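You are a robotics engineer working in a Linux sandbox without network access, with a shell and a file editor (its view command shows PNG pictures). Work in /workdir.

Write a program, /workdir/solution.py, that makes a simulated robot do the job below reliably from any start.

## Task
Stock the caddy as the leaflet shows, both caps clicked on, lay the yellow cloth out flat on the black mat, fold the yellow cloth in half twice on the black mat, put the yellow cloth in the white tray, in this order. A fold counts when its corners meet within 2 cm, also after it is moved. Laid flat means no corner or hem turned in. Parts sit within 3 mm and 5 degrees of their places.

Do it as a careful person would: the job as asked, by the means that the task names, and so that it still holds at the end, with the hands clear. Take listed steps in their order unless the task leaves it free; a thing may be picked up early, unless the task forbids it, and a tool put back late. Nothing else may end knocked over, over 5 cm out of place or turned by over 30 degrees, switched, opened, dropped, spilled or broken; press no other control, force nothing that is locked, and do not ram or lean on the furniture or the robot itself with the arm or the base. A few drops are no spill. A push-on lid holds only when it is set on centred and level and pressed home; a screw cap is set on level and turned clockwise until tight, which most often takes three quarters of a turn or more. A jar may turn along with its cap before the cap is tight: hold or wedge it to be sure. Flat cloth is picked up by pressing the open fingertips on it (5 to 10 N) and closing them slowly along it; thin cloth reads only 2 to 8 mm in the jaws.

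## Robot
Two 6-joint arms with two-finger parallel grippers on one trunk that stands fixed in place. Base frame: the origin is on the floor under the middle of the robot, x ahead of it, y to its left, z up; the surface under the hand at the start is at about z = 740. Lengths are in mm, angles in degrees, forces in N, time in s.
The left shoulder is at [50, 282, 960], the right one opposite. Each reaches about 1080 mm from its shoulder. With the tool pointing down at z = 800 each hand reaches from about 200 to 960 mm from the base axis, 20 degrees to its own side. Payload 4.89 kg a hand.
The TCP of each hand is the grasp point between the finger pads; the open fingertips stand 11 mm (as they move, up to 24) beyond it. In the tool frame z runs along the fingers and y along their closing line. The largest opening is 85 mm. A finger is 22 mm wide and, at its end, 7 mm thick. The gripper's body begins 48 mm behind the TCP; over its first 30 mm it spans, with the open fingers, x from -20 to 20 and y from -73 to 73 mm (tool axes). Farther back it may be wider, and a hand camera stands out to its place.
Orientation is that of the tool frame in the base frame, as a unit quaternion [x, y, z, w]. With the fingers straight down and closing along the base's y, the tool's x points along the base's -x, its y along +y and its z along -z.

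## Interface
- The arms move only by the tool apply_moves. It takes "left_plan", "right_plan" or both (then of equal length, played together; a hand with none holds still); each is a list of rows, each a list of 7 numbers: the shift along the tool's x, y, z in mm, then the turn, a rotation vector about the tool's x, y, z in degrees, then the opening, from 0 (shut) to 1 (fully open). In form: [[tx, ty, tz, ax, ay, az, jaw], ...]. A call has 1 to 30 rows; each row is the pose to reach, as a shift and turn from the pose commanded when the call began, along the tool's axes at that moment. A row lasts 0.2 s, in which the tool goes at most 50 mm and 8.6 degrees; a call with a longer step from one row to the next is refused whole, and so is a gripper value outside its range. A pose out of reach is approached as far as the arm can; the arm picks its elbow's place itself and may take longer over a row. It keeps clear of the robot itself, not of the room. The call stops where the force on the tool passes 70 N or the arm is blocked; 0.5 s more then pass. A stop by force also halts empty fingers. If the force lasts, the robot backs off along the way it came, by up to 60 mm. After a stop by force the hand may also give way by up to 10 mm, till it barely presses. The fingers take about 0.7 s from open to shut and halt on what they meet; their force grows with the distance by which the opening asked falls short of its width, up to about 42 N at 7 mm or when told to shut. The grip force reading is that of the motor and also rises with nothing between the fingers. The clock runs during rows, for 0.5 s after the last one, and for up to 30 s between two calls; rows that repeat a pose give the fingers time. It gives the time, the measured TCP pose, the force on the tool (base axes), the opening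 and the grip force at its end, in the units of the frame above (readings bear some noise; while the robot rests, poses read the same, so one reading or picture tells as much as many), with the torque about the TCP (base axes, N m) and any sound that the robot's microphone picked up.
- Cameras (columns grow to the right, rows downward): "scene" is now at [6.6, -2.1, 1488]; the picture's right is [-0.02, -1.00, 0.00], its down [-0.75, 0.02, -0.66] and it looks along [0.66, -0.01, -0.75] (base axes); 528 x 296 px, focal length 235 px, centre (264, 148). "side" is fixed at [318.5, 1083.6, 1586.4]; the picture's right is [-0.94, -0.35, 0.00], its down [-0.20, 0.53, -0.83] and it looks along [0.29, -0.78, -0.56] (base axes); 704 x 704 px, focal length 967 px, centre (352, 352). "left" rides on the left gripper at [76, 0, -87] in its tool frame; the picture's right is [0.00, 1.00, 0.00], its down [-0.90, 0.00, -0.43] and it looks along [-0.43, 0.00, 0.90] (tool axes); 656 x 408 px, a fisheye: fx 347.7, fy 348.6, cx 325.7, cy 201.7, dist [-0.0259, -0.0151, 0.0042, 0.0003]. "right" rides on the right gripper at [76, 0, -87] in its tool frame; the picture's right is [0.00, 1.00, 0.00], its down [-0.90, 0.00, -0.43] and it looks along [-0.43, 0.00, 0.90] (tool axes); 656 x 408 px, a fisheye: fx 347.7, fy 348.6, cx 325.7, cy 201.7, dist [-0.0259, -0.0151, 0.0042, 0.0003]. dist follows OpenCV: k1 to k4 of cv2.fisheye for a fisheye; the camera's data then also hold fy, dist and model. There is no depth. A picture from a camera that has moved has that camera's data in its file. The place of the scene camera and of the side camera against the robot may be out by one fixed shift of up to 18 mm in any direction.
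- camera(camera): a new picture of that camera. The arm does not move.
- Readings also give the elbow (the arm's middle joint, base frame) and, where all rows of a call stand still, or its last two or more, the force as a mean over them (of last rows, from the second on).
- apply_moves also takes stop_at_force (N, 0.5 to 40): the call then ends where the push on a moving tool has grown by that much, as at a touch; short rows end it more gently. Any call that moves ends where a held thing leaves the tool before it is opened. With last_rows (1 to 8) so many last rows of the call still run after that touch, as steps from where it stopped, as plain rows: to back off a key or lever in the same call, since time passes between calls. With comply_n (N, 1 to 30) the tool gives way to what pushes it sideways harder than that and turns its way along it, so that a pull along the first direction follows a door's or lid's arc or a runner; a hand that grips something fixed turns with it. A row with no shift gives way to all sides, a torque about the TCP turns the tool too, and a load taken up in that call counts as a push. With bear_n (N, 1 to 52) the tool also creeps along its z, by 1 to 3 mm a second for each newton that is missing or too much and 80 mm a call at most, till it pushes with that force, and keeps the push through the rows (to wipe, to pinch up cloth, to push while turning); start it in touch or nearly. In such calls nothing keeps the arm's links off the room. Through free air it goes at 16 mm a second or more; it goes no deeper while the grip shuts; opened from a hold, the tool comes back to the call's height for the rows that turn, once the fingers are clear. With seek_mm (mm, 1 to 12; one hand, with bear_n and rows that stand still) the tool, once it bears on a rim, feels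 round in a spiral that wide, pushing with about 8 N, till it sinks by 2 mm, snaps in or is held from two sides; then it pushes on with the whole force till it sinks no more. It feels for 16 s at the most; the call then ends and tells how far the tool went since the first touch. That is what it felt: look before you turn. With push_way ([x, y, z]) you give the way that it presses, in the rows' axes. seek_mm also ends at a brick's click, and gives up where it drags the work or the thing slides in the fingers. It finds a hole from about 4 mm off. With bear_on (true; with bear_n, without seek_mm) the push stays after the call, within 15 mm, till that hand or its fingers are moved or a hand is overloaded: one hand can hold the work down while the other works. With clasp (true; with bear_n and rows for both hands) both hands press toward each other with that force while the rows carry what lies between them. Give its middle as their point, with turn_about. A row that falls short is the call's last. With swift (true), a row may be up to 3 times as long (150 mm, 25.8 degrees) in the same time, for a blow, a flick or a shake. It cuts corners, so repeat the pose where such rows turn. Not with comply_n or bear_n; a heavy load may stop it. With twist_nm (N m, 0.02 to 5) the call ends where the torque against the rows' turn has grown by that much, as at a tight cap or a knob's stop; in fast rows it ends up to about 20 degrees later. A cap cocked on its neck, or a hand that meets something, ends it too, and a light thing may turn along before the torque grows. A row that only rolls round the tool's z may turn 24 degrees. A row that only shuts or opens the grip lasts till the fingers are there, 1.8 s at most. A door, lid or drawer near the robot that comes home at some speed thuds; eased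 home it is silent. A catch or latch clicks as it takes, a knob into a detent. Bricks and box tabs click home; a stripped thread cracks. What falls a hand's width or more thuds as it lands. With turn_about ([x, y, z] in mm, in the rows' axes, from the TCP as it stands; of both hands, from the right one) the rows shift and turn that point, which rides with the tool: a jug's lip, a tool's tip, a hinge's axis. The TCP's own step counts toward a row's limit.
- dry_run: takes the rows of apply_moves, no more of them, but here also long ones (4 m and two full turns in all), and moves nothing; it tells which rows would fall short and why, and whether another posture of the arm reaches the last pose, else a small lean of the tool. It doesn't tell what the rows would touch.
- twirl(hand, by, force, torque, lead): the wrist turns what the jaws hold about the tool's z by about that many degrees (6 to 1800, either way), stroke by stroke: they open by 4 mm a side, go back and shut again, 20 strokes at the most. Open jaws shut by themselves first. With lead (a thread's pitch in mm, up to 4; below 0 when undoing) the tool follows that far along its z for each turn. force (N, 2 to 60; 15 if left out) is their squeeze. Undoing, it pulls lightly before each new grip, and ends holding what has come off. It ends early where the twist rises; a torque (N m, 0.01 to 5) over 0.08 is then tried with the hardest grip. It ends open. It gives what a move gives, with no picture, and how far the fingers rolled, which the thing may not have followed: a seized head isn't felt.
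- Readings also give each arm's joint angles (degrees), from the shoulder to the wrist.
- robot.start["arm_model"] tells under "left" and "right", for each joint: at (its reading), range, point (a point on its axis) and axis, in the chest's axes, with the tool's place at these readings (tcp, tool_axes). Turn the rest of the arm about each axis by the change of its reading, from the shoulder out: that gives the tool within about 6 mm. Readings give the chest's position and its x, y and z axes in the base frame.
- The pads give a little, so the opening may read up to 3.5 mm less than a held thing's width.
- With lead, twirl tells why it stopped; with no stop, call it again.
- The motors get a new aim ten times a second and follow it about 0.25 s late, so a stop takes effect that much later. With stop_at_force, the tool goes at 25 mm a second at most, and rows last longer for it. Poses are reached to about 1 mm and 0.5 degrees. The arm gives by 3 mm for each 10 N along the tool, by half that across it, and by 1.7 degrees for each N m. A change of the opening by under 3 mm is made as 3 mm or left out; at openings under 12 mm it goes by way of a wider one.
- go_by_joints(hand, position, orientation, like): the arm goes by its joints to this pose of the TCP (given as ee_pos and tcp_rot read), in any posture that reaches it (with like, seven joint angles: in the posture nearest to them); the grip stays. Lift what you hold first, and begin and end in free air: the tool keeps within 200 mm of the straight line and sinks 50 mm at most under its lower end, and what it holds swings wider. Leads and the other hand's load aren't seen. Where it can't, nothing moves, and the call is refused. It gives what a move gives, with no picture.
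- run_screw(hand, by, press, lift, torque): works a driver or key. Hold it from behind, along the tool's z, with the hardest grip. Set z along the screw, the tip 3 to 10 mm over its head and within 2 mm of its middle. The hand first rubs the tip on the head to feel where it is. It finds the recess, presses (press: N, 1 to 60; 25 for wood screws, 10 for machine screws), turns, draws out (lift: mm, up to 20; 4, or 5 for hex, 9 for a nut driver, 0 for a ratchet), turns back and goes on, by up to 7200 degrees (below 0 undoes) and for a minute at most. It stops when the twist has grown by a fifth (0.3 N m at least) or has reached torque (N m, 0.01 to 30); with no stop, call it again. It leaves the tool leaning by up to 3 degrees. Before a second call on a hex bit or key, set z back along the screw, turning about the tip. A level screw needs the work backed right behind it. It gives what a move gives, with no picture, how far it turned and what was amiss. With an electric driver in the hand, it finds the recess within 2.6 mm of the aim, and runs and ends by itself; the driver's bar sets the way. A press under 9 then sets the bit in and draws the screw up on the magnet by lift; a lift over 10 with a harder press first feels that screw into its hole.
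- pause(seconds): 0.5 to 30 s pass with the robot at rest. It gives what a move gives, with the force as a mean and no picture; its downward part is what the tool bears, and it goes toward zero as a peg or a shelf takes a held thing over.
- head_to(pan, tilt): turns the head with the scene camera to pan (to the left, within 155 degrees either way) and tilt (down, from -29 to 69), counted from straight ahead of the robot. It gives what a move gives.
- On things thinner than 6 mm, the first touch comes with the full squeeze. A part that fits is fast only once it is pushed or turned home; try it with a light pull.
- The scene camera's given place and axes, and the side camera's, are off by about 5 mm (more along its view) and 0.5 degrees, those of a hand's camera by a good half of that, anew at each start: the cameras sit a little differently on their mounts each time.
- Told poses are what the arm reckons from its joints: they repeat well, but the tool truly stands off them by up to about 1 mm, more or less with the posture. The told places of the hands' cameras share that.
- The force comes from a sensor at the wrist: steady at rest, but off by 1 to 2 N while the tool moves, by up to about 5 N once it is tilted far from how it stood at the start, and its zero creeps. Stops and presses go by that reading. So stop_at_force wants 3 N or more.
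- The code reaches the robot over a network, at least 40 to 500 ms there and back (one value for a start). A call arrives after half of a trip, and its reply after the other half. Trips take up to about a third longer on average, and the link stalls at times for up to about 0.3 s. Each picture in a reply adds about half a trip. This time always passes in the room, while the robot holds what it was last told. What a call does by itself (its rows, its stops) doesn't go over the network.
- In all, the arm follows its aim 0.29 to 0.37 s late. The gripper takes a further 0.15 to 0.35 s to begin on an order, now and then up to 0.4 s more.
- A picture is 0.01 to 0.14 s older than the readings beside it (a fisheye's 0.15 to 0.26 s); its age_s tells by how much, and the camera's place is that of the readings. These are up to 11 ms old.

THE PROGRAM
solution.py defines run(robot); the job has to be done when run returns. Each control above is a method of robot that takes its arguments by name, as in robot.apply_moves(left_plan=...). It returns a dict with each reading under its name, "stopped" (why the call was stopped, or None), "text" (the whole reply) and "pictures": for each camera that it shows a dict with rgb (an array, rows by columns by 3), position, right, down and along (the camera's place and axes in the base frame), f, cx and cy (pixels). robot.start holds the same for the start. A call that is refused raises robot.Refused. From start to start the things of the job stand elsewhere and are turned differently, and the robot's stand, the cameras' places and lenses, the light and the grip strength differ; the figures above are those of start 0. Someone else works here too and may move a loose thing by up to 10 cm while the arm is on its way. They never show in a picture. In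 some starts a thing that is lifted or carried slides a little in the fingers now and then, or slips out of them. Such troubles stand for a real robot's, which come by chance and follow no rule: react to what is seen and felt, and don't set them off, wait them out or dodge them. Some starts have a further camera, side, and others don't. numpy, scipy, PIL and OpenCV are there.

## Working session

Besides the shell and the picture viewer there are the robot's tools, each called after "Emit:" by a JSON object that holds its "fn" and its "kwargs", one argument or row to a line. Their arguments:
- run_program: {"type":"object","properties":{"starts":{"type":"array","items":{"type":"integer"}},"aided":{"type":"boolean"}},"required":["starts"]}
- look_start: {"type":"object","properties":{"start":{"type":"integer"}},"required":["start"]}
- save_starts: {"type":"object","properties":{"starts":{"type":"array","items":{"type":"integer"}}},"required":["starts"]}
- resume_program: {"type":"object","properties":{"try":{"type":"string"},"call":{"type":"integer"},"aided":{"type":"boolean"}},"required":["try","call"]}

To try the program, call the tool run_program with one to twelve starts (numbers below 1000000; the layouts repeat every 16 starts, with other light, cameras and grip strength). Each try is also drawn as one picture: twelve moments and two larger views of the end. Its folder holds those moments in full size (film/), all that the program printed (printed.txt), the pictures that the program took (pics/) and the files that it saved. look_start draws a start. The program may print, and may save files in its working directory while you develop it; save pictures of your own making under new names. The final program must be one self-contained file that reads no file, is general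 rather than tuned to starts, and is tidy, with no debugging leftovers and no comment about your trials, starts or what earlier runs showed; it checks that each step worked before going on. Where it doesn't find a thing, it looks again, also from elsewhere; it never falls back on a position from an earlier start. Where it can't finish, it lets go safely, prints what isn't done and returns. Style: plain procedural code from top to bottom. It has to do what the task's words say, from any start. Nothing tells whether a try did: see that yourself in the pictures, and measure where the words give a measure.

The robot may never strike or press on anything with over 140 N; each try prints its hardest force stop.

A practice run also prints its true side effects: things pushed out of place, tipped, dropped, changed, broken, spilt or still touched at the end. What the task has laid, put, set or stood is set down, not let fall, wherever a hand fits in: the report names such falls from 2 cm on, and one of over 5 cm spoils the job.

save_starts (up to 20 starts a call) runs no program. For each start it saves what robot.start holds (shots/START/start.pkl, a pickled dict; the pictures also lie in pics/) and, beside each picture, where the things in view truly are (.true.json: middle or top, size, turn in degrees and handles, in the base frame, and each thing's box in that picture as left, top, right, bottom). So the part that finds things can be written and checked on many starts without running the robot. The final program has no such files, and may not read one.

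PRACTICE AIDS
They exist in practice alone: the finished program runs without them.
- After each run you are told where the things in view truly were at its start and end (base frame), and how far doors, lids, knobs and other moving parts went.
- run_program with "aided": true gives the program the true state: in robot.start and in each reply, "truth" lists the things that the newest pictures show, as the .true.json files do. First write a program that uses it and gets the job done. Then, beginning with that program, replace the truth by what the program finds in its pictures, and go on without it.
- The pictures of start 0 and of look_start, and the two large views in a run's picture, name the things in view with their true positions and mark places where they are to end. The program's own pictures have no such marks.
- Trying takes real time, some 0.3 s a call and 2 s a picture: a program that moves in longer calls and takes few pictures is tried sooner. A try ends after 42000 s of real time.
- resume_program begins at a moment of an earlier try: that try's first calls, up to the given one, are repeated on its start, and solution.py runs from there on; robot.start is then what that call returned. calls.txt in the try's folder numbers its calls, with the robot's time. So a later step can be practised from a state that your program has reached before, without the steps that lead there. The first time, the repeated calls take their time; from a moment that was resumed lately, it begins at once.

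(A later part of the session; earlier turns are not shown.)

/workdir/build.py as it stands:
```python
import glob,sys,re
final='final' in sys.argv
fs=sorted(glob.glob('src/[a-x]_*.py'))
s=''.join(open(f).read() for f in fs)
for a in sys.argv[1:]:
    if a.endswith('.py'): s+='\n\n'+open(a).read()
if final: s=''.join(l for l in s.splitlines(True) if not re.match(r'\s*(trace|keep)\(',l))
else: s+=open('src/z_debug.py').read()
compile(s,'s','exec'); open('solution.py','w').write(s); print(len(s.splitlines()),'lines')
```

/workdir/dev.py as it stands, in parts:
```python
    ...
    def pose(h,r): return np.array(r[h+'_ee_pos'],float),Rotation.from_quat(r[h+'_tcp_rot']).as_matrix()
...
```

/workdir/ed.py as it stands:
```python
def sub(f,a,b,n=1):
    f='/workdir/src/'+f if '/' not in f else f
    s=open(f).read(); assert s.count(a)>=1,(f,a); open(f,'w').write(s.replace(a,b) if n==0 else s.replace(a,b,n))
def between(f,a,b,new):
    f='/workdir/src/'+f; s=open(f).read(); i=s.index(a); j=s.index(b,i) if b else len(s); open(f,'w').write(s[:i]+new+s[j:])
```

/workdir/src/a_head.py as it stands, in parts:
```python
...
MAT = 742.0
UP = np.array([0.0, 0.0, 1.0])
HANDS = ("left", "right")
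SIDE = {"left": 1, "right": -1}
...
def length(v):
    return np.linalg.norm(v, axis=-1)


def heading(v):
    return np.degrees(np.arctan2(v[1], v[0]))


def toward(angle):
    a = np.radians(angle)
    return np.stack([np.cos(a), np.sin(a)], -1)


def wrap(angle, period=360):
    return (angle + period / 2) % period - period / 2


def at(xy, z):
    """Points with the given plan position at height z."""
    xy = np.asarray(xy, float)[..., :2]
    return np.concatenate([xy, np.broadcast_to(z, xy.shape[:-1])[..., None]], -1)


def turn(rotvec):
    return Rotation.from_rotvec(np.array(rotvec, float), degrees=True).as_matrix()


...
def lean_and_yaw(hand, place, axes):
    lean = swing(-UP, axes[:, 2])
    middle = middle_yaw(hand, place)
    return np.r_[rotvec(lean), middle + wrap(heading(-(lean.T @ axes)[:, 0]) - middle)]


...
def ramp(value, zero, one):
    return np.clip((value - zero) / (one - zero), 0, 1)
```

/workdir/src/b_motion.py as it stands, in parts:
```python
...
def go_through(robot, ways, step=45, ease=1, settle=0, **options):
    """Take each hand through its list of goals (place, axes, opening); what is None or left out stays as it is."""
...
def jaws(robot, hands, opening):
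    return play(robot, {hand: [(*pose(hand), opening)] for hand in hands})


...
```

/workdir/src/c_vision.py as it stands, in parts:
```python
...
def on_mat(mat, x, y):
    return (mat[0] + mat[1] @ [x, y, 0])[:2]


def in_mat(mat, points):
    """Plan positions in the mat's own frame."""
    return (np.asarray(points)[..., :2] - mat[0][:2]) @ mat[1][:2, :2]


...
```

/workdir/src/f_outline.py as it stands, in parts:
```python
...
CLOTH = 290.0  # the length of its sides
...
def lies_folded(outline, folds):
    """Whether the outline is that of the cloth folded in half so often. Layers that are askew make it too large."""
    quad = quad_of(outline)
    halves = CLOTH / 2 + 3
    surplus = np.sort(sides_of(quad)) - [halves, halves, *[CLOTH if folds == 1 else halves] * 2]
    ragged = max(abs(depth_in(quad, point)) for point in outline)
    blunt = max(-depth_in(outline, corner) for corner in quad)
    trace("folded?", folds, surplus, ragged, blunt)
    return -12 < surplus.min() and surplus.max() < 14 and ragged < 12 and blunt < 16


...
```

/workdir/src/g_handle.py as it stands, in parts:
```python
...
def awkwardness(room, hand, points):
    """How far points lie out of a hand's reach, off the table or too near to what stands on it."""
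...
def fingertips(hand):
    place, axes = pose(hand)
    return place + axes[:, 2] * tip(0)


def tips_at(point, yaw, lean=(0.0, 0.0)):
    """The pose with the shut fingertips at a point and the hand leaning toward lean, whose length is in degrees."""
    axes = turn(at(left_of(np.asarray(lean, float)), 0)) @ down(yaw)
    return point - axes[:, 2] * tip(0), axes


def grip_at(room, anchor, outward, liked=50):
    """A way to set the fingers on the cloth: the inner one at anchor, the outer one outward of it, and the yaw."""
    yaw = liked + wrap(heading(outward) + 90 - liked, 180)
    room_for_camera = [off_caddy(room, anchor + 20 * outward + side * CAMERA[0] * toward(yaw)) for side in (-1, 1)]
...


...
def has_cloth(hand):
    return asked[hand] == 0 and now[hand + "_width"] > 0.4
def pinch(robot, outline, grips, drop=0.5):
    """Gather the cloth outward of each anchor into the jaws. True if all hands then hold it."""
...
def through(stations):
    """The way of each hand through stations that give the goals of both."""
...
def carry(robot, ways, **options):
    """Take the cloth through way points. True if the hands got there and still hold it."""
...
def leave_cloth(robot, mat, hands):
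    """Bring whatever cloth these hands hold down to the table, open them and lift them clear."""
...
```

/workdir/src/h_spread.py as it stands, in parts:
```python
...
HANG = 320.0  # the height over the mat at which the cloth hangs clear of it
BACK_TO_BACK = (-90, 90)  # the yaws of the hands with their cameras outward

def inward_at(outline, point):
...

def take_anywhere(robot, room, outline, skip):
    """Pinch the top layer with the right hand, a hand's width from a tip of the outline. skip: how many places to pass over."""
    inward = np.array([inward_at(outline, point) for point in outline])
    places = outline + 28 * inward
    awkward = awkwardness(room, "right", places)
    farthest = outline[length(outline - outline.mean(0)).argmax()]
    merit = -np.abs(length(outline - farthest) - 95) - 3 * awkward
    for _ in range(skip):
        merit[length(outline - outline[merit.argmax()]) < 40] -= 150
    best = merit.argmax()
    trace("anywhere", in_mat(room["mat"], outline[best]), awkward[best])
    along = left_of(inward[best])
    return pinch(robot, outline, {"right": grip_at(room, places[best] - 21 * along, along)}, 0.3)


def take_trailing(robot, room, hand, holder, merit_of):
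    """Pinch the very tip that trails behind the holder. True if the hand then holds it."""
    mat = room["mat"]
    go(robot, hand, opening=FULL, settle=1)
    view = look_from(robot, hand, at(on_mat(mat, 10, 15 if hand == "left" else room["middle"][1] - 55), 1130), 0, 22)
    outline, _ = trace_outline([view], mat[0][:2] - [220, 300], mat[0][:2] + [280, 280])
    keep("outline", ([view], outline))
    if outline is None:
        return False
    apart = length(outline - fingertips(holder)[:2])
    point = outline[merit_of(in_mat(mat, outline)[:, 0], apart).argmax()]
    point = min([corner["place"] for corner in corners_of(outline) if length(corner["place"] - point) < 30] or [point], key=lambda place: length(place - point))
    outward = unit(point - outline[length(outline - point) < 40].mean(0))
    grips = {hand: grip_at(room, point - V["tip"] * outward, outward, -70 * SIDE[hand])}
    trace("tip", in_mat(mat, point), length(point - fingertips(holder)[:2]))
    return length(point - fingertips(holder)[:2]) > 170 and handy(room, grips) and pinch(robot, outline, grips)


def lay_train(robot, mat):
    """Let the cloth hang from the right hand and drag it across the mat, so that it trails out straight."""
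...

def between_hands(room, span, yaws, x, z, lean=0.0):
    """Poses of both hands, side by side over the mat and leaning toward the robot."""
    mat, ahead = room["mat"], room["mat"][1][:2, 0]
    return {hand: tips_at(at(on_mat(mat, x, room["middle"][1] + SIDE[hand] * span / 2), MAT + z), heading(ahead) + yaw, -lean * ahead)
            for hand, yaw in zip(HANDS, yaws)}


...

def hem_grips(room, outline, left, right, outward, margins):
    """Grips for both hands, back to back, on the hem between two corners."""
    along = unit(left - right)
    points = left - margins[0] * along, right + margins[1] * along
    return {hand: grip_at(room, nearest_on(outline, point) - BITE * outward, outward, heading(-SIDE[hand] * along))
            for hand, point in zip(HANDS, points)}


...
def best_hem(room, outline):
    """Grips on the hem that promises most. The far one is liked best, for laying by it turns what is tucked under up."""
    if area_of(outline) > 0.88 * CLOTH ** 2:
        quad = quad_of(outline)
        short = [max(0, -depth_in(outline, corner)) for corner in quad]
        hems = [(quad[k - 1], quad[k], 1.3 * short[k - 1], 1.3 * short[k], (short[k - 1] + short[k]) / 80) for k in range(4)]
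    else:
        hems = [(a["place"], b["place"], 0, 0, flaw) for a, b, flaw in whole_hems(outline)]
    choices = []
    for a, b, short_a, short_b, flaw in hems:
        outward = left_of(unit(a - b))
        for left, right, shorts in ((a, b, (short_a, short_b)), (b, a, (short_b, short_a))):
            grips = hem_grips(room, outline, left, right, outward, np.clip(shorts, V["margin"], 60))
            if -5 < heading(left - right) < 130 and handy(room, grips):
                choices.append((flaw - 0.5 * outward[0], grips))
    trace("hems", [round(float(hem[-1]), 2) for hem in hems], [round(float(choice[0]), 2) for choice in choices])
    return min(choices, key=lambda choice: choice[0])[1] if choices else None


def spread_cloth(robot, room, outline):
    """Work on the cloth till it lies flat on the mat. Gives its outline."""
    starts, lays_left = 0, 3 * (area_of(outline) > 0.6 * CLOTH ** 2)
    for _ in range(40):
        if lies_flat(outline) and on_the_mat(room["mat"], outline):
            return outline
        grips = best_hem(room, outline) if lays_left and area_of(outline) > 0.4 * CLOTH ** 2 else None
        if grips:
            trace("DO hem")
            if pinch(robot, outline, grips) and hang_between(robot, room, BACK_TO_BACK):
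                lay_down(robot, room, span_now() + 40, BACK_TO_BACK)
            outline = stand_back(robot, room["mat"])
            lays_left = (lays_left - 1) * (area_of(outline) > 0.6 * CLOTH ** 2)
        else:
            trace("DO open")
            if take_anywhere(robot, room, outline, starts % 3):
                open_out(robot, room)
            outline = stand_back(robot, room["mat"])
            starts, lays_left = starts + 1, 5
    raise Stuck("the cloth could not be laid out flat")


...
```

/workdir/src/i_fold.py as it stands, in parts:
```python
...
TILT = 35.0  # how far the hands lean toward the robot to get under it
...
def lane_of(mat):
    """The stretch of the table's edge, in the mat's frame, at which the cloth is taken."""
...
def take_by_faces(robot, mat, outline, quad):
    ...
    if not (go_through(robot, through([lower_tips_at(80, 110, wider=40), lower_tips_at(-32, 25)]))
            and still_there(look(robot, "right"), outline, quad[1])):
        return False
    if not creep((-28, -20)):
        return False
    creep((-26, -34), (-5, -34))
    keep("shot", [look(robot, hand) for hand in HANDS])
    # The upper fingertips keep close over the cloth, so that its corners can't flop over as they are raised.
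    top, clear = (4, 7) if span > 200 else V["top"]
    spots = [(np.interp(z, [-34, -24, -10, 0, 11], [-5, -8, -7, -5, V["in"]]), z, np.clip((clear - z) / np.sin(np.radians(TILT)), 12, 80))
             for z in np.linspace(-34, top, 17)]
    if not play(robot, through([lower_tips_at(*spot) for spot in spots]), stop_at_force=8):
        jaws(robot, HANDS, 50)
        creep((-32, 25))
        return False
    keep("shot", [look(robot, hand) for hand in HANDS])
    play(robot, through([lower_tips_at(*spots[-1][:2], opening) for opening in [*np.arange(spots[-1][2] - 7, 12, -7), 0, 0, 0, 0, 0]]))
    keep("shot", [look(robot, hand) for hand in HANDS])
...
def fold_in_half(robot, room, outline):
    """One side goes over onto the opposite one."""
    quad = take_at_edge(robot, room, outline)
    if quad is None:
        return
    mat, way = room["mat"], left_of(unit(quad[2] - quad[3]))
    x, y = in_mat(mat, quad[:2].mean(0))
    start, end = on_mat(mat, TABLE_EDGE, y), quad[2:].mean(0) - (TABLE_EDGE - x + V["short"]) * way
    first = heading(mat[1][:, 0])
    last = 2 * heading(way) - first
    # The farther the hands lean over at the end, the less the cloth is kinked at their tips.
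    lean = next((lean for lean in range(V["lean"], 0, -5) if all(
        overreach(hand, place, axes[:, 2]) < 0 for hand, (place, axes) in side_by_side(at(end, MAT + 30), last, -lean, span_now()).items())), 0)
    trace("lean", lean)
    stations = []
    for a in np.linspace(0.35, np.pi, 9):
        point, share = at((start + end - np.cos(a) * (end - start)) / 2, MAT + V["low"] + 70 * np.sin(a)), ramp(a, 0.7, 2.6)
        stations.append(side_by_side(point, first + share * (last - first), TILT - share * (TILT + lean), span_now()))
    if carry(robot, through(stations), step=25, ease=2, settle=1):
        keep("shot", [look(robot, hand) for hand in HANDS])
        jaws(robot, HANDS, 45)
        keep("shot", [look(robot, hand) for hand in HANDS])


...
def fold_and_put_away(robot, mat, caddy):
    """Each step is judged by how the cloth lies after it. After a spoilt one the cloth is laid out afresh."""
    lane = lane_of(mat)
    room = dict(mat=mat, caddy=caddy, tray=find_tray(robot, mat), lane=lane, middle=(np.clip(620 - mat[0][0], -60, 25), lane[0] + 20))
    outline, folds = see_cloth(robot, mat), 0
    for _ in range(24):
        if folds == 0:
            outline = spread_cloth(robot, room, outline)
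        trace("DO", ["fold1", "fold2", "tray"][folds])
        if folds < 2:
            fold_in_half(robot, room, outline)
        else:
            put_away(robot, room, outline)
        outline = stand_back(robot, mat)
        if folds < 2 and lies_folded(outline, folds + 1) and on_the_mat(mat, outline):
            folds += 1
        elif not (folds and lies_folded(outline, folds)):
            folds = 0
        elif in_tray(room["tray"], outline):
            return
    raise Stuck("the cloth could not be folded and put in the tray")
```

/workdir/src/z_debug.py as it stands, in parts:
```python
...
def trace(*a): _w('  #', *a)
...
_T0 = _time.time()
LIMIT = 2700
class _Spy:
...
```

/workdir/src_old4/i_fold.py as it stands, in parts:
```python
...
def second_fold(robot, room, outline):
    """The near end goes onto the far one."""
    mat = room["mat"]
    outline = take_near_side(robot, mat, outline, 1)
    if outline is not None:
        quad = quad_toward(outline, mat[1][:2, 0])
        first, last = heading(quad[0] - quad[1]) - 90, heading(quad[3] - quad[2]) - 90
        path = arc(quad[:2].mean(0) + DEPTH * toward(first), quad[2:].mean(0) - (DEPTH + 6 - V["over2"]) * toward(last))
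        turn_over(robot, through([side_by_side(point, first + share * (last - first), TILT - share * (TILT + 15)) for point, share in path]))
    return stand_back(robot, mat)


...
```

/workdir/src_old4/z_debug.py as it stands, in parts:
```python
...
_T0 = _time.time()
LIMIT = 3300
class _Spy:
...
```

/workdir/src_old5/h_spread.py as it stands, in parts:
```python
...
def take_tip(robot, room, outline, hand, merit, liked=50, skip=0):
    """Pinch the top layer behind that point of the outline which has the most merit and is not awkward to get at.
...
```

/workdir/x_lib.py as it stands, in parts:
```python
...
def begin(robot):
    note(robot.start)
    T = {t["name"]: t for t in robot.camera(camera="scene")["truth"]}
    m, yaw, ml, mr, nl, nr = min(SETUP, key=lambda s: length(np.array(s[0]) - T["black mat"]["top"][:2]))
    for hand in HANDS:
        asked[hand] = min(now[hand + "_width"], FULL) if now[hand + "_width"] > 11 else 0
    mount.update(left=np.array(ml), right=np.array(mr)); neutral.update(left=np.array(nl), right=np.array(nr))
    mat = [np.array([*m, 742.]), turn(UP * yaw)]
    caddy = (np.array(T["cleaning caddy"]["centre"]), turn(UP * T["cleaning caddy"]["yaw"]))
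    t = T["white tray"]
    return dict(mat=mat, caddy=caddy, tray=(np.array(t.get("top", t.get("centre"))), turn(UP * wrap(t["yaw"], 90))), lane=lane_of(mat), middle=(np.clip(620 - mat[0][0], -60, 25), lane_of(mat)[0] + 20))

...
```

```bash
cd /workdir && python3 - <<'P'
from ed import *
between('h_spread.py','def take_anywhere(','def take_trailing(','''def take_anywhere(robot, room, outline, tries):
    """Pinch the top layer with the right hand: first at the outline's tip, on later tries at other places beside it."""
    inward = np.array([inward_at(outline, point) for point in outline])
    awkward = awkwardness(room, "right", outline + 18 * inward)
    wanted = length(outline - outline.mean(0)).argmax() + (tries > 0) * (-1) ** tries * (50 + 8 * (tries % 3))
    best = (length(outline - outline[wanted % len(outline)]) + 10 * awkward).argmin()
    trace("anywhere", in_mat(room["mat"], outline[best]), awkward[best])
    return awkward[best] < 25 and pinch(robot, outline, {"right": grip_at(room, outline[best] + 60 * inward[best], -inward[best])}, 0.3)


''')
sub('h_spread.py','wanted = length(outline - outline.mean(0)).argmax()','wanted = (length(outline - outline.mean(0)) - 3 * awkward).argmax()')
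between('h_spread.py','def between_hands(','def hem_grips(','''def between_hands(place, span, yaws, x, z, lean=0.0):
    """Poses of both hands, side by side ahead of a place on the mat and leaning toward the robot."""
    ahead = place[1][:2, 0]
    return {hand: tips_at(at(on_mat(place, x, SIDE[hand] * span / 2), MAT + z), heading(ahead) + yaw, -lean * ahead)
            for hand, yaw in zip(HANDS, yaws)}


def span_now():
    return length(fingertips("left") - fingertips("right"))


def carry_between(robot, place, span, yaws, stations, **options):
    return carry(robot, through([between_hands(place, span, yaws, *station) for station in stations]), **options)


def hang_between(robot, place, yaws):
    """Lift the cloth by both hands, a little slack, and swing it round till it hangs across a place on the mat."""
    left, right = fingertips("left"), fingertips("right")
    first, last = heading(left - right), heading(place[1][:, 1])
    ways = {hand: [] for hand in HANDS}
    for share, z in ((0, 70), (0.25, 180), (0.5, 250), (0.75, 300), (1, HANG)):
        middle = (1 - share) * (left + right)[:2] / 2 + share * place[0][:2]
        across = toward(first + share * wrap(last - first)) * (span_now() / 2 - SLACK / 2 * ramp(share, -0.1, 0.25))
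        for hand, yaw in zip(HANDS, yaws):
            yaw = (1 - share) * lean_and_yaw(hand, *pose(hand))[3] + share * (last - 90 + yaw)
            ways[hand].append(tips_at(at(middle + SIDE[hand] * across, MAT + z), yaw))
    return carry(robot, ways, step=35, ease=4)


def draw_out(robot, place, yaws):
    """Lift the cloth and part the hands till it is taut. True if they then still hold it."""
    if not hang_between(robot, place, yaws):
        return False
    carry_between(robot, place, 400, yaws, [(0, HANG)], step=4, stop_at_force=3)
    trace("span", span_now())
    return all(has_cloth(hand) for hand in HANDS)


def lay_down(robot, place, span, yaws):
    """Lay the cloth that hangs by a hem down toward the robot, and sweep that hem out flat."""
    far = CLOTH / 2
    if carry_between(robot, place, span, yaws, [(far + 45, 310, 20), (far + 45, 280, 20), (80 - far, 45), (30 - far, 7)], ease=3):
        jaws(robot, HANDS, 50)
        sweep = [place[1] @ step for step in ((0, 0, -3), (-62, 0, -3), (-66, 0, 30))]
        go_through(robot, {hand: [(pose(hand)[0] + step,) for step in sweep] for hand in HANDS}, step=12)


def open_out(robot, room):
    """From the right hand's hold on any part of the cloth, get hold of two corners and lay it down by them.

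    What trails farthest behind one hand is a corner. What then trails behind both is a neighbour of that corner.
    The first may be twisted, so the cloth is laid askew, with the hem beside the second easy to get at.
    """
    mat, place = room["mat"], room["middle"]
    if (lay_train(robot, mat) and take_trailing(robot, room, "left", "right", lambda x, apart: apart) and draw_out(robot, place, (0, 0))
            and carry_between(robot, place, span_now() - 25, (0, 0), [(190, 310, 20), (190, 240, 20), (70, 70), (-120, 45)], ease=3)):
        leave_cloth(robot, mat, ["right"])
        if take_trailing(robot, room, "right", "left", lambda x, apart: x - np.maximum(apart - CLOTH, 0)) and draw_out(robot, place, (0, 90)):
            lay_down(robot, (place[0] + [15, 15, 0], turn(15 * UP) @ place[1]), span_now() - 12, (0, 90))


''')
sub('h_spread.py','hang_between(robot, room, BACK_TO_BACK):\n                lay_down(robot, room, span_now() + 40, BACK_TO_BACK)','hang_between(robot, room["middle"], BACK_TO_BACK):\n                lay_down(robot, room["middle"], span_now() + SLACK, BACK_TO_BACK)')
sub('h_spread.py','BACK_TO_BACK = (','SLACK = 16.0\nBACK_TO_BACK = (')
sub('h_spread.py','at(on_mat(mat, 10, 15 if hand == "left" else room["middle"][1] - 55), 1130)','at(on_mat(mat, 10, 15) if hand == "left" else on_mat(room["middle"], 40, -55), 1130)')
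sub('h_spread.py','if -5 < heading(left - right) < 130','if -8 < heading(left - right) < 135')
sub('i_fold.py','''lane=lane, middle=(np.clip(620 - mat[0][0], -60, 25), lane[0] + 20))''','''lane=lane, middle=middle)''')
sub('i_fold.py','''    room = dict(mat=mat''','''    middle = at(on_mat(mat, np.clip(620 - mat[0][0], -60, 25), lane[0] + 20), MAT), mat[1]
    room = dict(mat=mat''')
sub('/workdir/x_lib.py','middle=(np.clip(620 - mat[0][0], -60, 25), lane_of(mat)[0] + 20))','middle=(at(on_mat(mat, np.clip(620 - mat[0][0], -60, 25), lane_of(mat)[0] + 20), MAT), mat[1]))')
between('i_fold.py','    # The farther the hands lean over','    stations = []\n    for a in np.linspace(0.35','')
sub('i_fold.py','MAT + V["low"] + 70','MAT + 11 + 70')
sub('i_fold.py','(TILT + lean)','(TILT + 15)')
sub('i_fold.py','else V["top"]','else (8, 20)')
sub('i_fold.py','-5, V["in"]])','-5, 1])')
sub('f_outline.py','return -12 < surplus.min() and surplus.max() < 14 and ragged < 12 and blunt < 16','return -20 < surplus.min() and surplus.max() < 18 and ragged < 16 and blunt < 20')
P
sed -n '/^def fold_in_half/,/^def over_tray/p' src/i_fold.py; grep -n "def on_mat" -A6 src/c_vision.py; tail -12 fake.py
cat > x_cloth.py <<'P'
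V = dict(tip=30, margin=36, short=7, face=13)
P
python3 build.py x_cloth.py; cat summ.py
```

```text
def fold_in_half(robot, room, outline):
    """One side goes over onto the opposite one."""
    quad = take_at_edge(robot, room, outline)
    if quad is None:
        return
    mat, way = room["mat"], left_of(unit(quad[2] - quad[3]))
    x, y = in_mat(mat, quad[:2].mean(0))
    start, end = on_mat(mat, TABLE_EDGE, y), quad[2:].mean(0) - (TABLE_EDGE - x + V["short"]) * way
    first = heading(mat[1][:, 0])
    last = 2 * heading(way) - first
    stations = []
    for a in np.linspace(0.35, np.pi, 9):
        point, share = at((start + end - np.cos(a) * (end - start)) / 2, MAT + 11 + 70 * np.sin(a)), ramp(a, 0.7, 2.6)
        stations.append(side_by_side(point, first + share * (last - first), TILT - share * (TILT + 15), span_now()))
    if carry(robot, through(stations), step=25, ease=2, settle=1):
        keep("shot", [look(robot, hand) for hand in HANDS])
        jaws(robot, HANDS, 45)
        keep("shot", [look(robot, hand) for hand in HANDS])


def over_tray(tray, x, z):
264:def on_mat(mat, x, y):
265-    return (mat[0] + mat[1] @ [x, y, 0])[:2]
266-
267-
268-def in_mat(mat, points):
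269-    """Plan positions in the mat's own frame."""
270-    return (np.asarray(points)[..., :2] - mat[0][:2]) @ mat[1][:2, :2]
    for h in HANDS: asked[h]=85; mount[h]=np.zeros(6); neutral[h]=np.array([0,0,np.log(53)])
    return r,[np.array([683,-21,742.]),np.eye(3)]
if __name__=='__main__':
    exec(open('x_lib.py').readline(),dev.__dict__); dev.trace=lambda *a:None
    sq=[(490,-210),(780,-210),(780,80),(490,80)]
    r,mat=begin(sq); caddy=(np.array([700,330,790.]),np.eye(3))
    room=dict(mat=mat,caddy=caddy,tray=find_tray(r,mat),middle=(-60,-50),lane=lane_of(mat))
    o=see_cloth(r,mat); print(lies_flat(o)); g=best_hem(room,o); print(g,pinch(r,o,g),hang_between(r,room,90)); lay_down(r,room); stand_back(r,mat)
    for poly in ([(420,-210),(713,-210),(713,80),(420,80)],[(560,-210),(710,-210),(710,80),(560,80)],[(420,-110),(713,-110),(713,38),(420,38)]):
        r.poly=poly; o=stand_back(r,mat); fold_in_half(r,room,o); print(r.n)
    r.poly=[(420,-110),(568,-110),(568,38),(420,38)]; o=stand_back(r,mat); put_away(r,room,o)
    r,mat=begin([(440,-50),(740,-150),(780,-50),(740,50)]); o=see_cloth(r,mat); print(take_tip(r,room,o,'right',o[:,0],skip=1)); open_out(r,room); print(r.n)
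1721 lines
import sys,re,glob
for d in sorted(glob.glob('runs/%s_*'%sys.argv[1])):
    if len(sys.argv)>2 and d.split('start')[1] not in sys.argv[2:]: continue
    out=[]; n=0; who=''; on=False
    for l in open(d+'/log.txt'):
        if l.startswith('  # V'): out.append('='.join(l.split()[2:])); continue
        m=re.match(r'(\d+) (\S+)',l)
        if m:
            n,who=m.groups(); last=l
            if not on: continue
            if 'approached' in l: out.append('SHORT:%s@%s'%(who.split('/')[0],n))
            elif 'left the tool' in l: out.append('LEFT@%s'%n)
            elif 'passed' in l or 'block' in l: out.append('STOP:%s@%s'%(who,n))
            elif 'meet' in l: out.append('MEET@%s'%n)
            if 'pinch/go_through' in l or 'take_by_faces 13' in l: out.append(''.join(a+'%.0f'%float(b) for a,b in re.findall(r' ([lr]) \[.*?w([\d.]+)',l)))
        elif '# TRUE' in l and 'open_out' not in last and 'take_near' not in last: out.append('>%d@%s'%(100*float(l.split(']] ')[1].split()[0]),n)+('g'+l.split('gaps')[1].split(',')[1].strip() if do=='fold1' else 'g'+l.split(',')[-1].strip(' ]\n') if do in('fold2','tray') else '') if on else '')
        elif '# span' in l: out.append('s%.0f'%float(l.split()[2]))
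        elif '# DO' in l: do=l.split()[2]; out.append('| '+do); on=True
    print(d[14:],' '.join(out))
```

```bash
cd /workdir && python3 - <<'P'
from ed import *
sub('/workdir/fake.py','middle=(-60,-50)','middle=(at(on_mat(mat,-60,-50),MAT),mat[1])')
sub('/workdir/fake.py','hang_between(r,room,90)); lay_down(r,room)','hang_between(r,room["middle"],BACK_TO_BACK)); lay_down(r,room["middle"],220,BACK_TO_BACK)')
sub('/workdir/fake.py',"take_tip(r,room,o,'right',o[:,0],skip=1)","take_anywhere(r,room,o,1)")
sub('/workdir/summ.py',"'take_by_faces 13' in l","re.search('take_by_faces [5-9] ',l)")
sub('/workdir/summ.py',"'open_out' not in last","'take_trailing' not in last")
sub('z_debug.py','LIMIT = 2700','LIMIT = 3300')
P
python3 build.py x_cloth.py; python3 fake.py 2>&1 | tail -4 | cut -c1-200
```

```text
1721 lines
48
60
True
47
```

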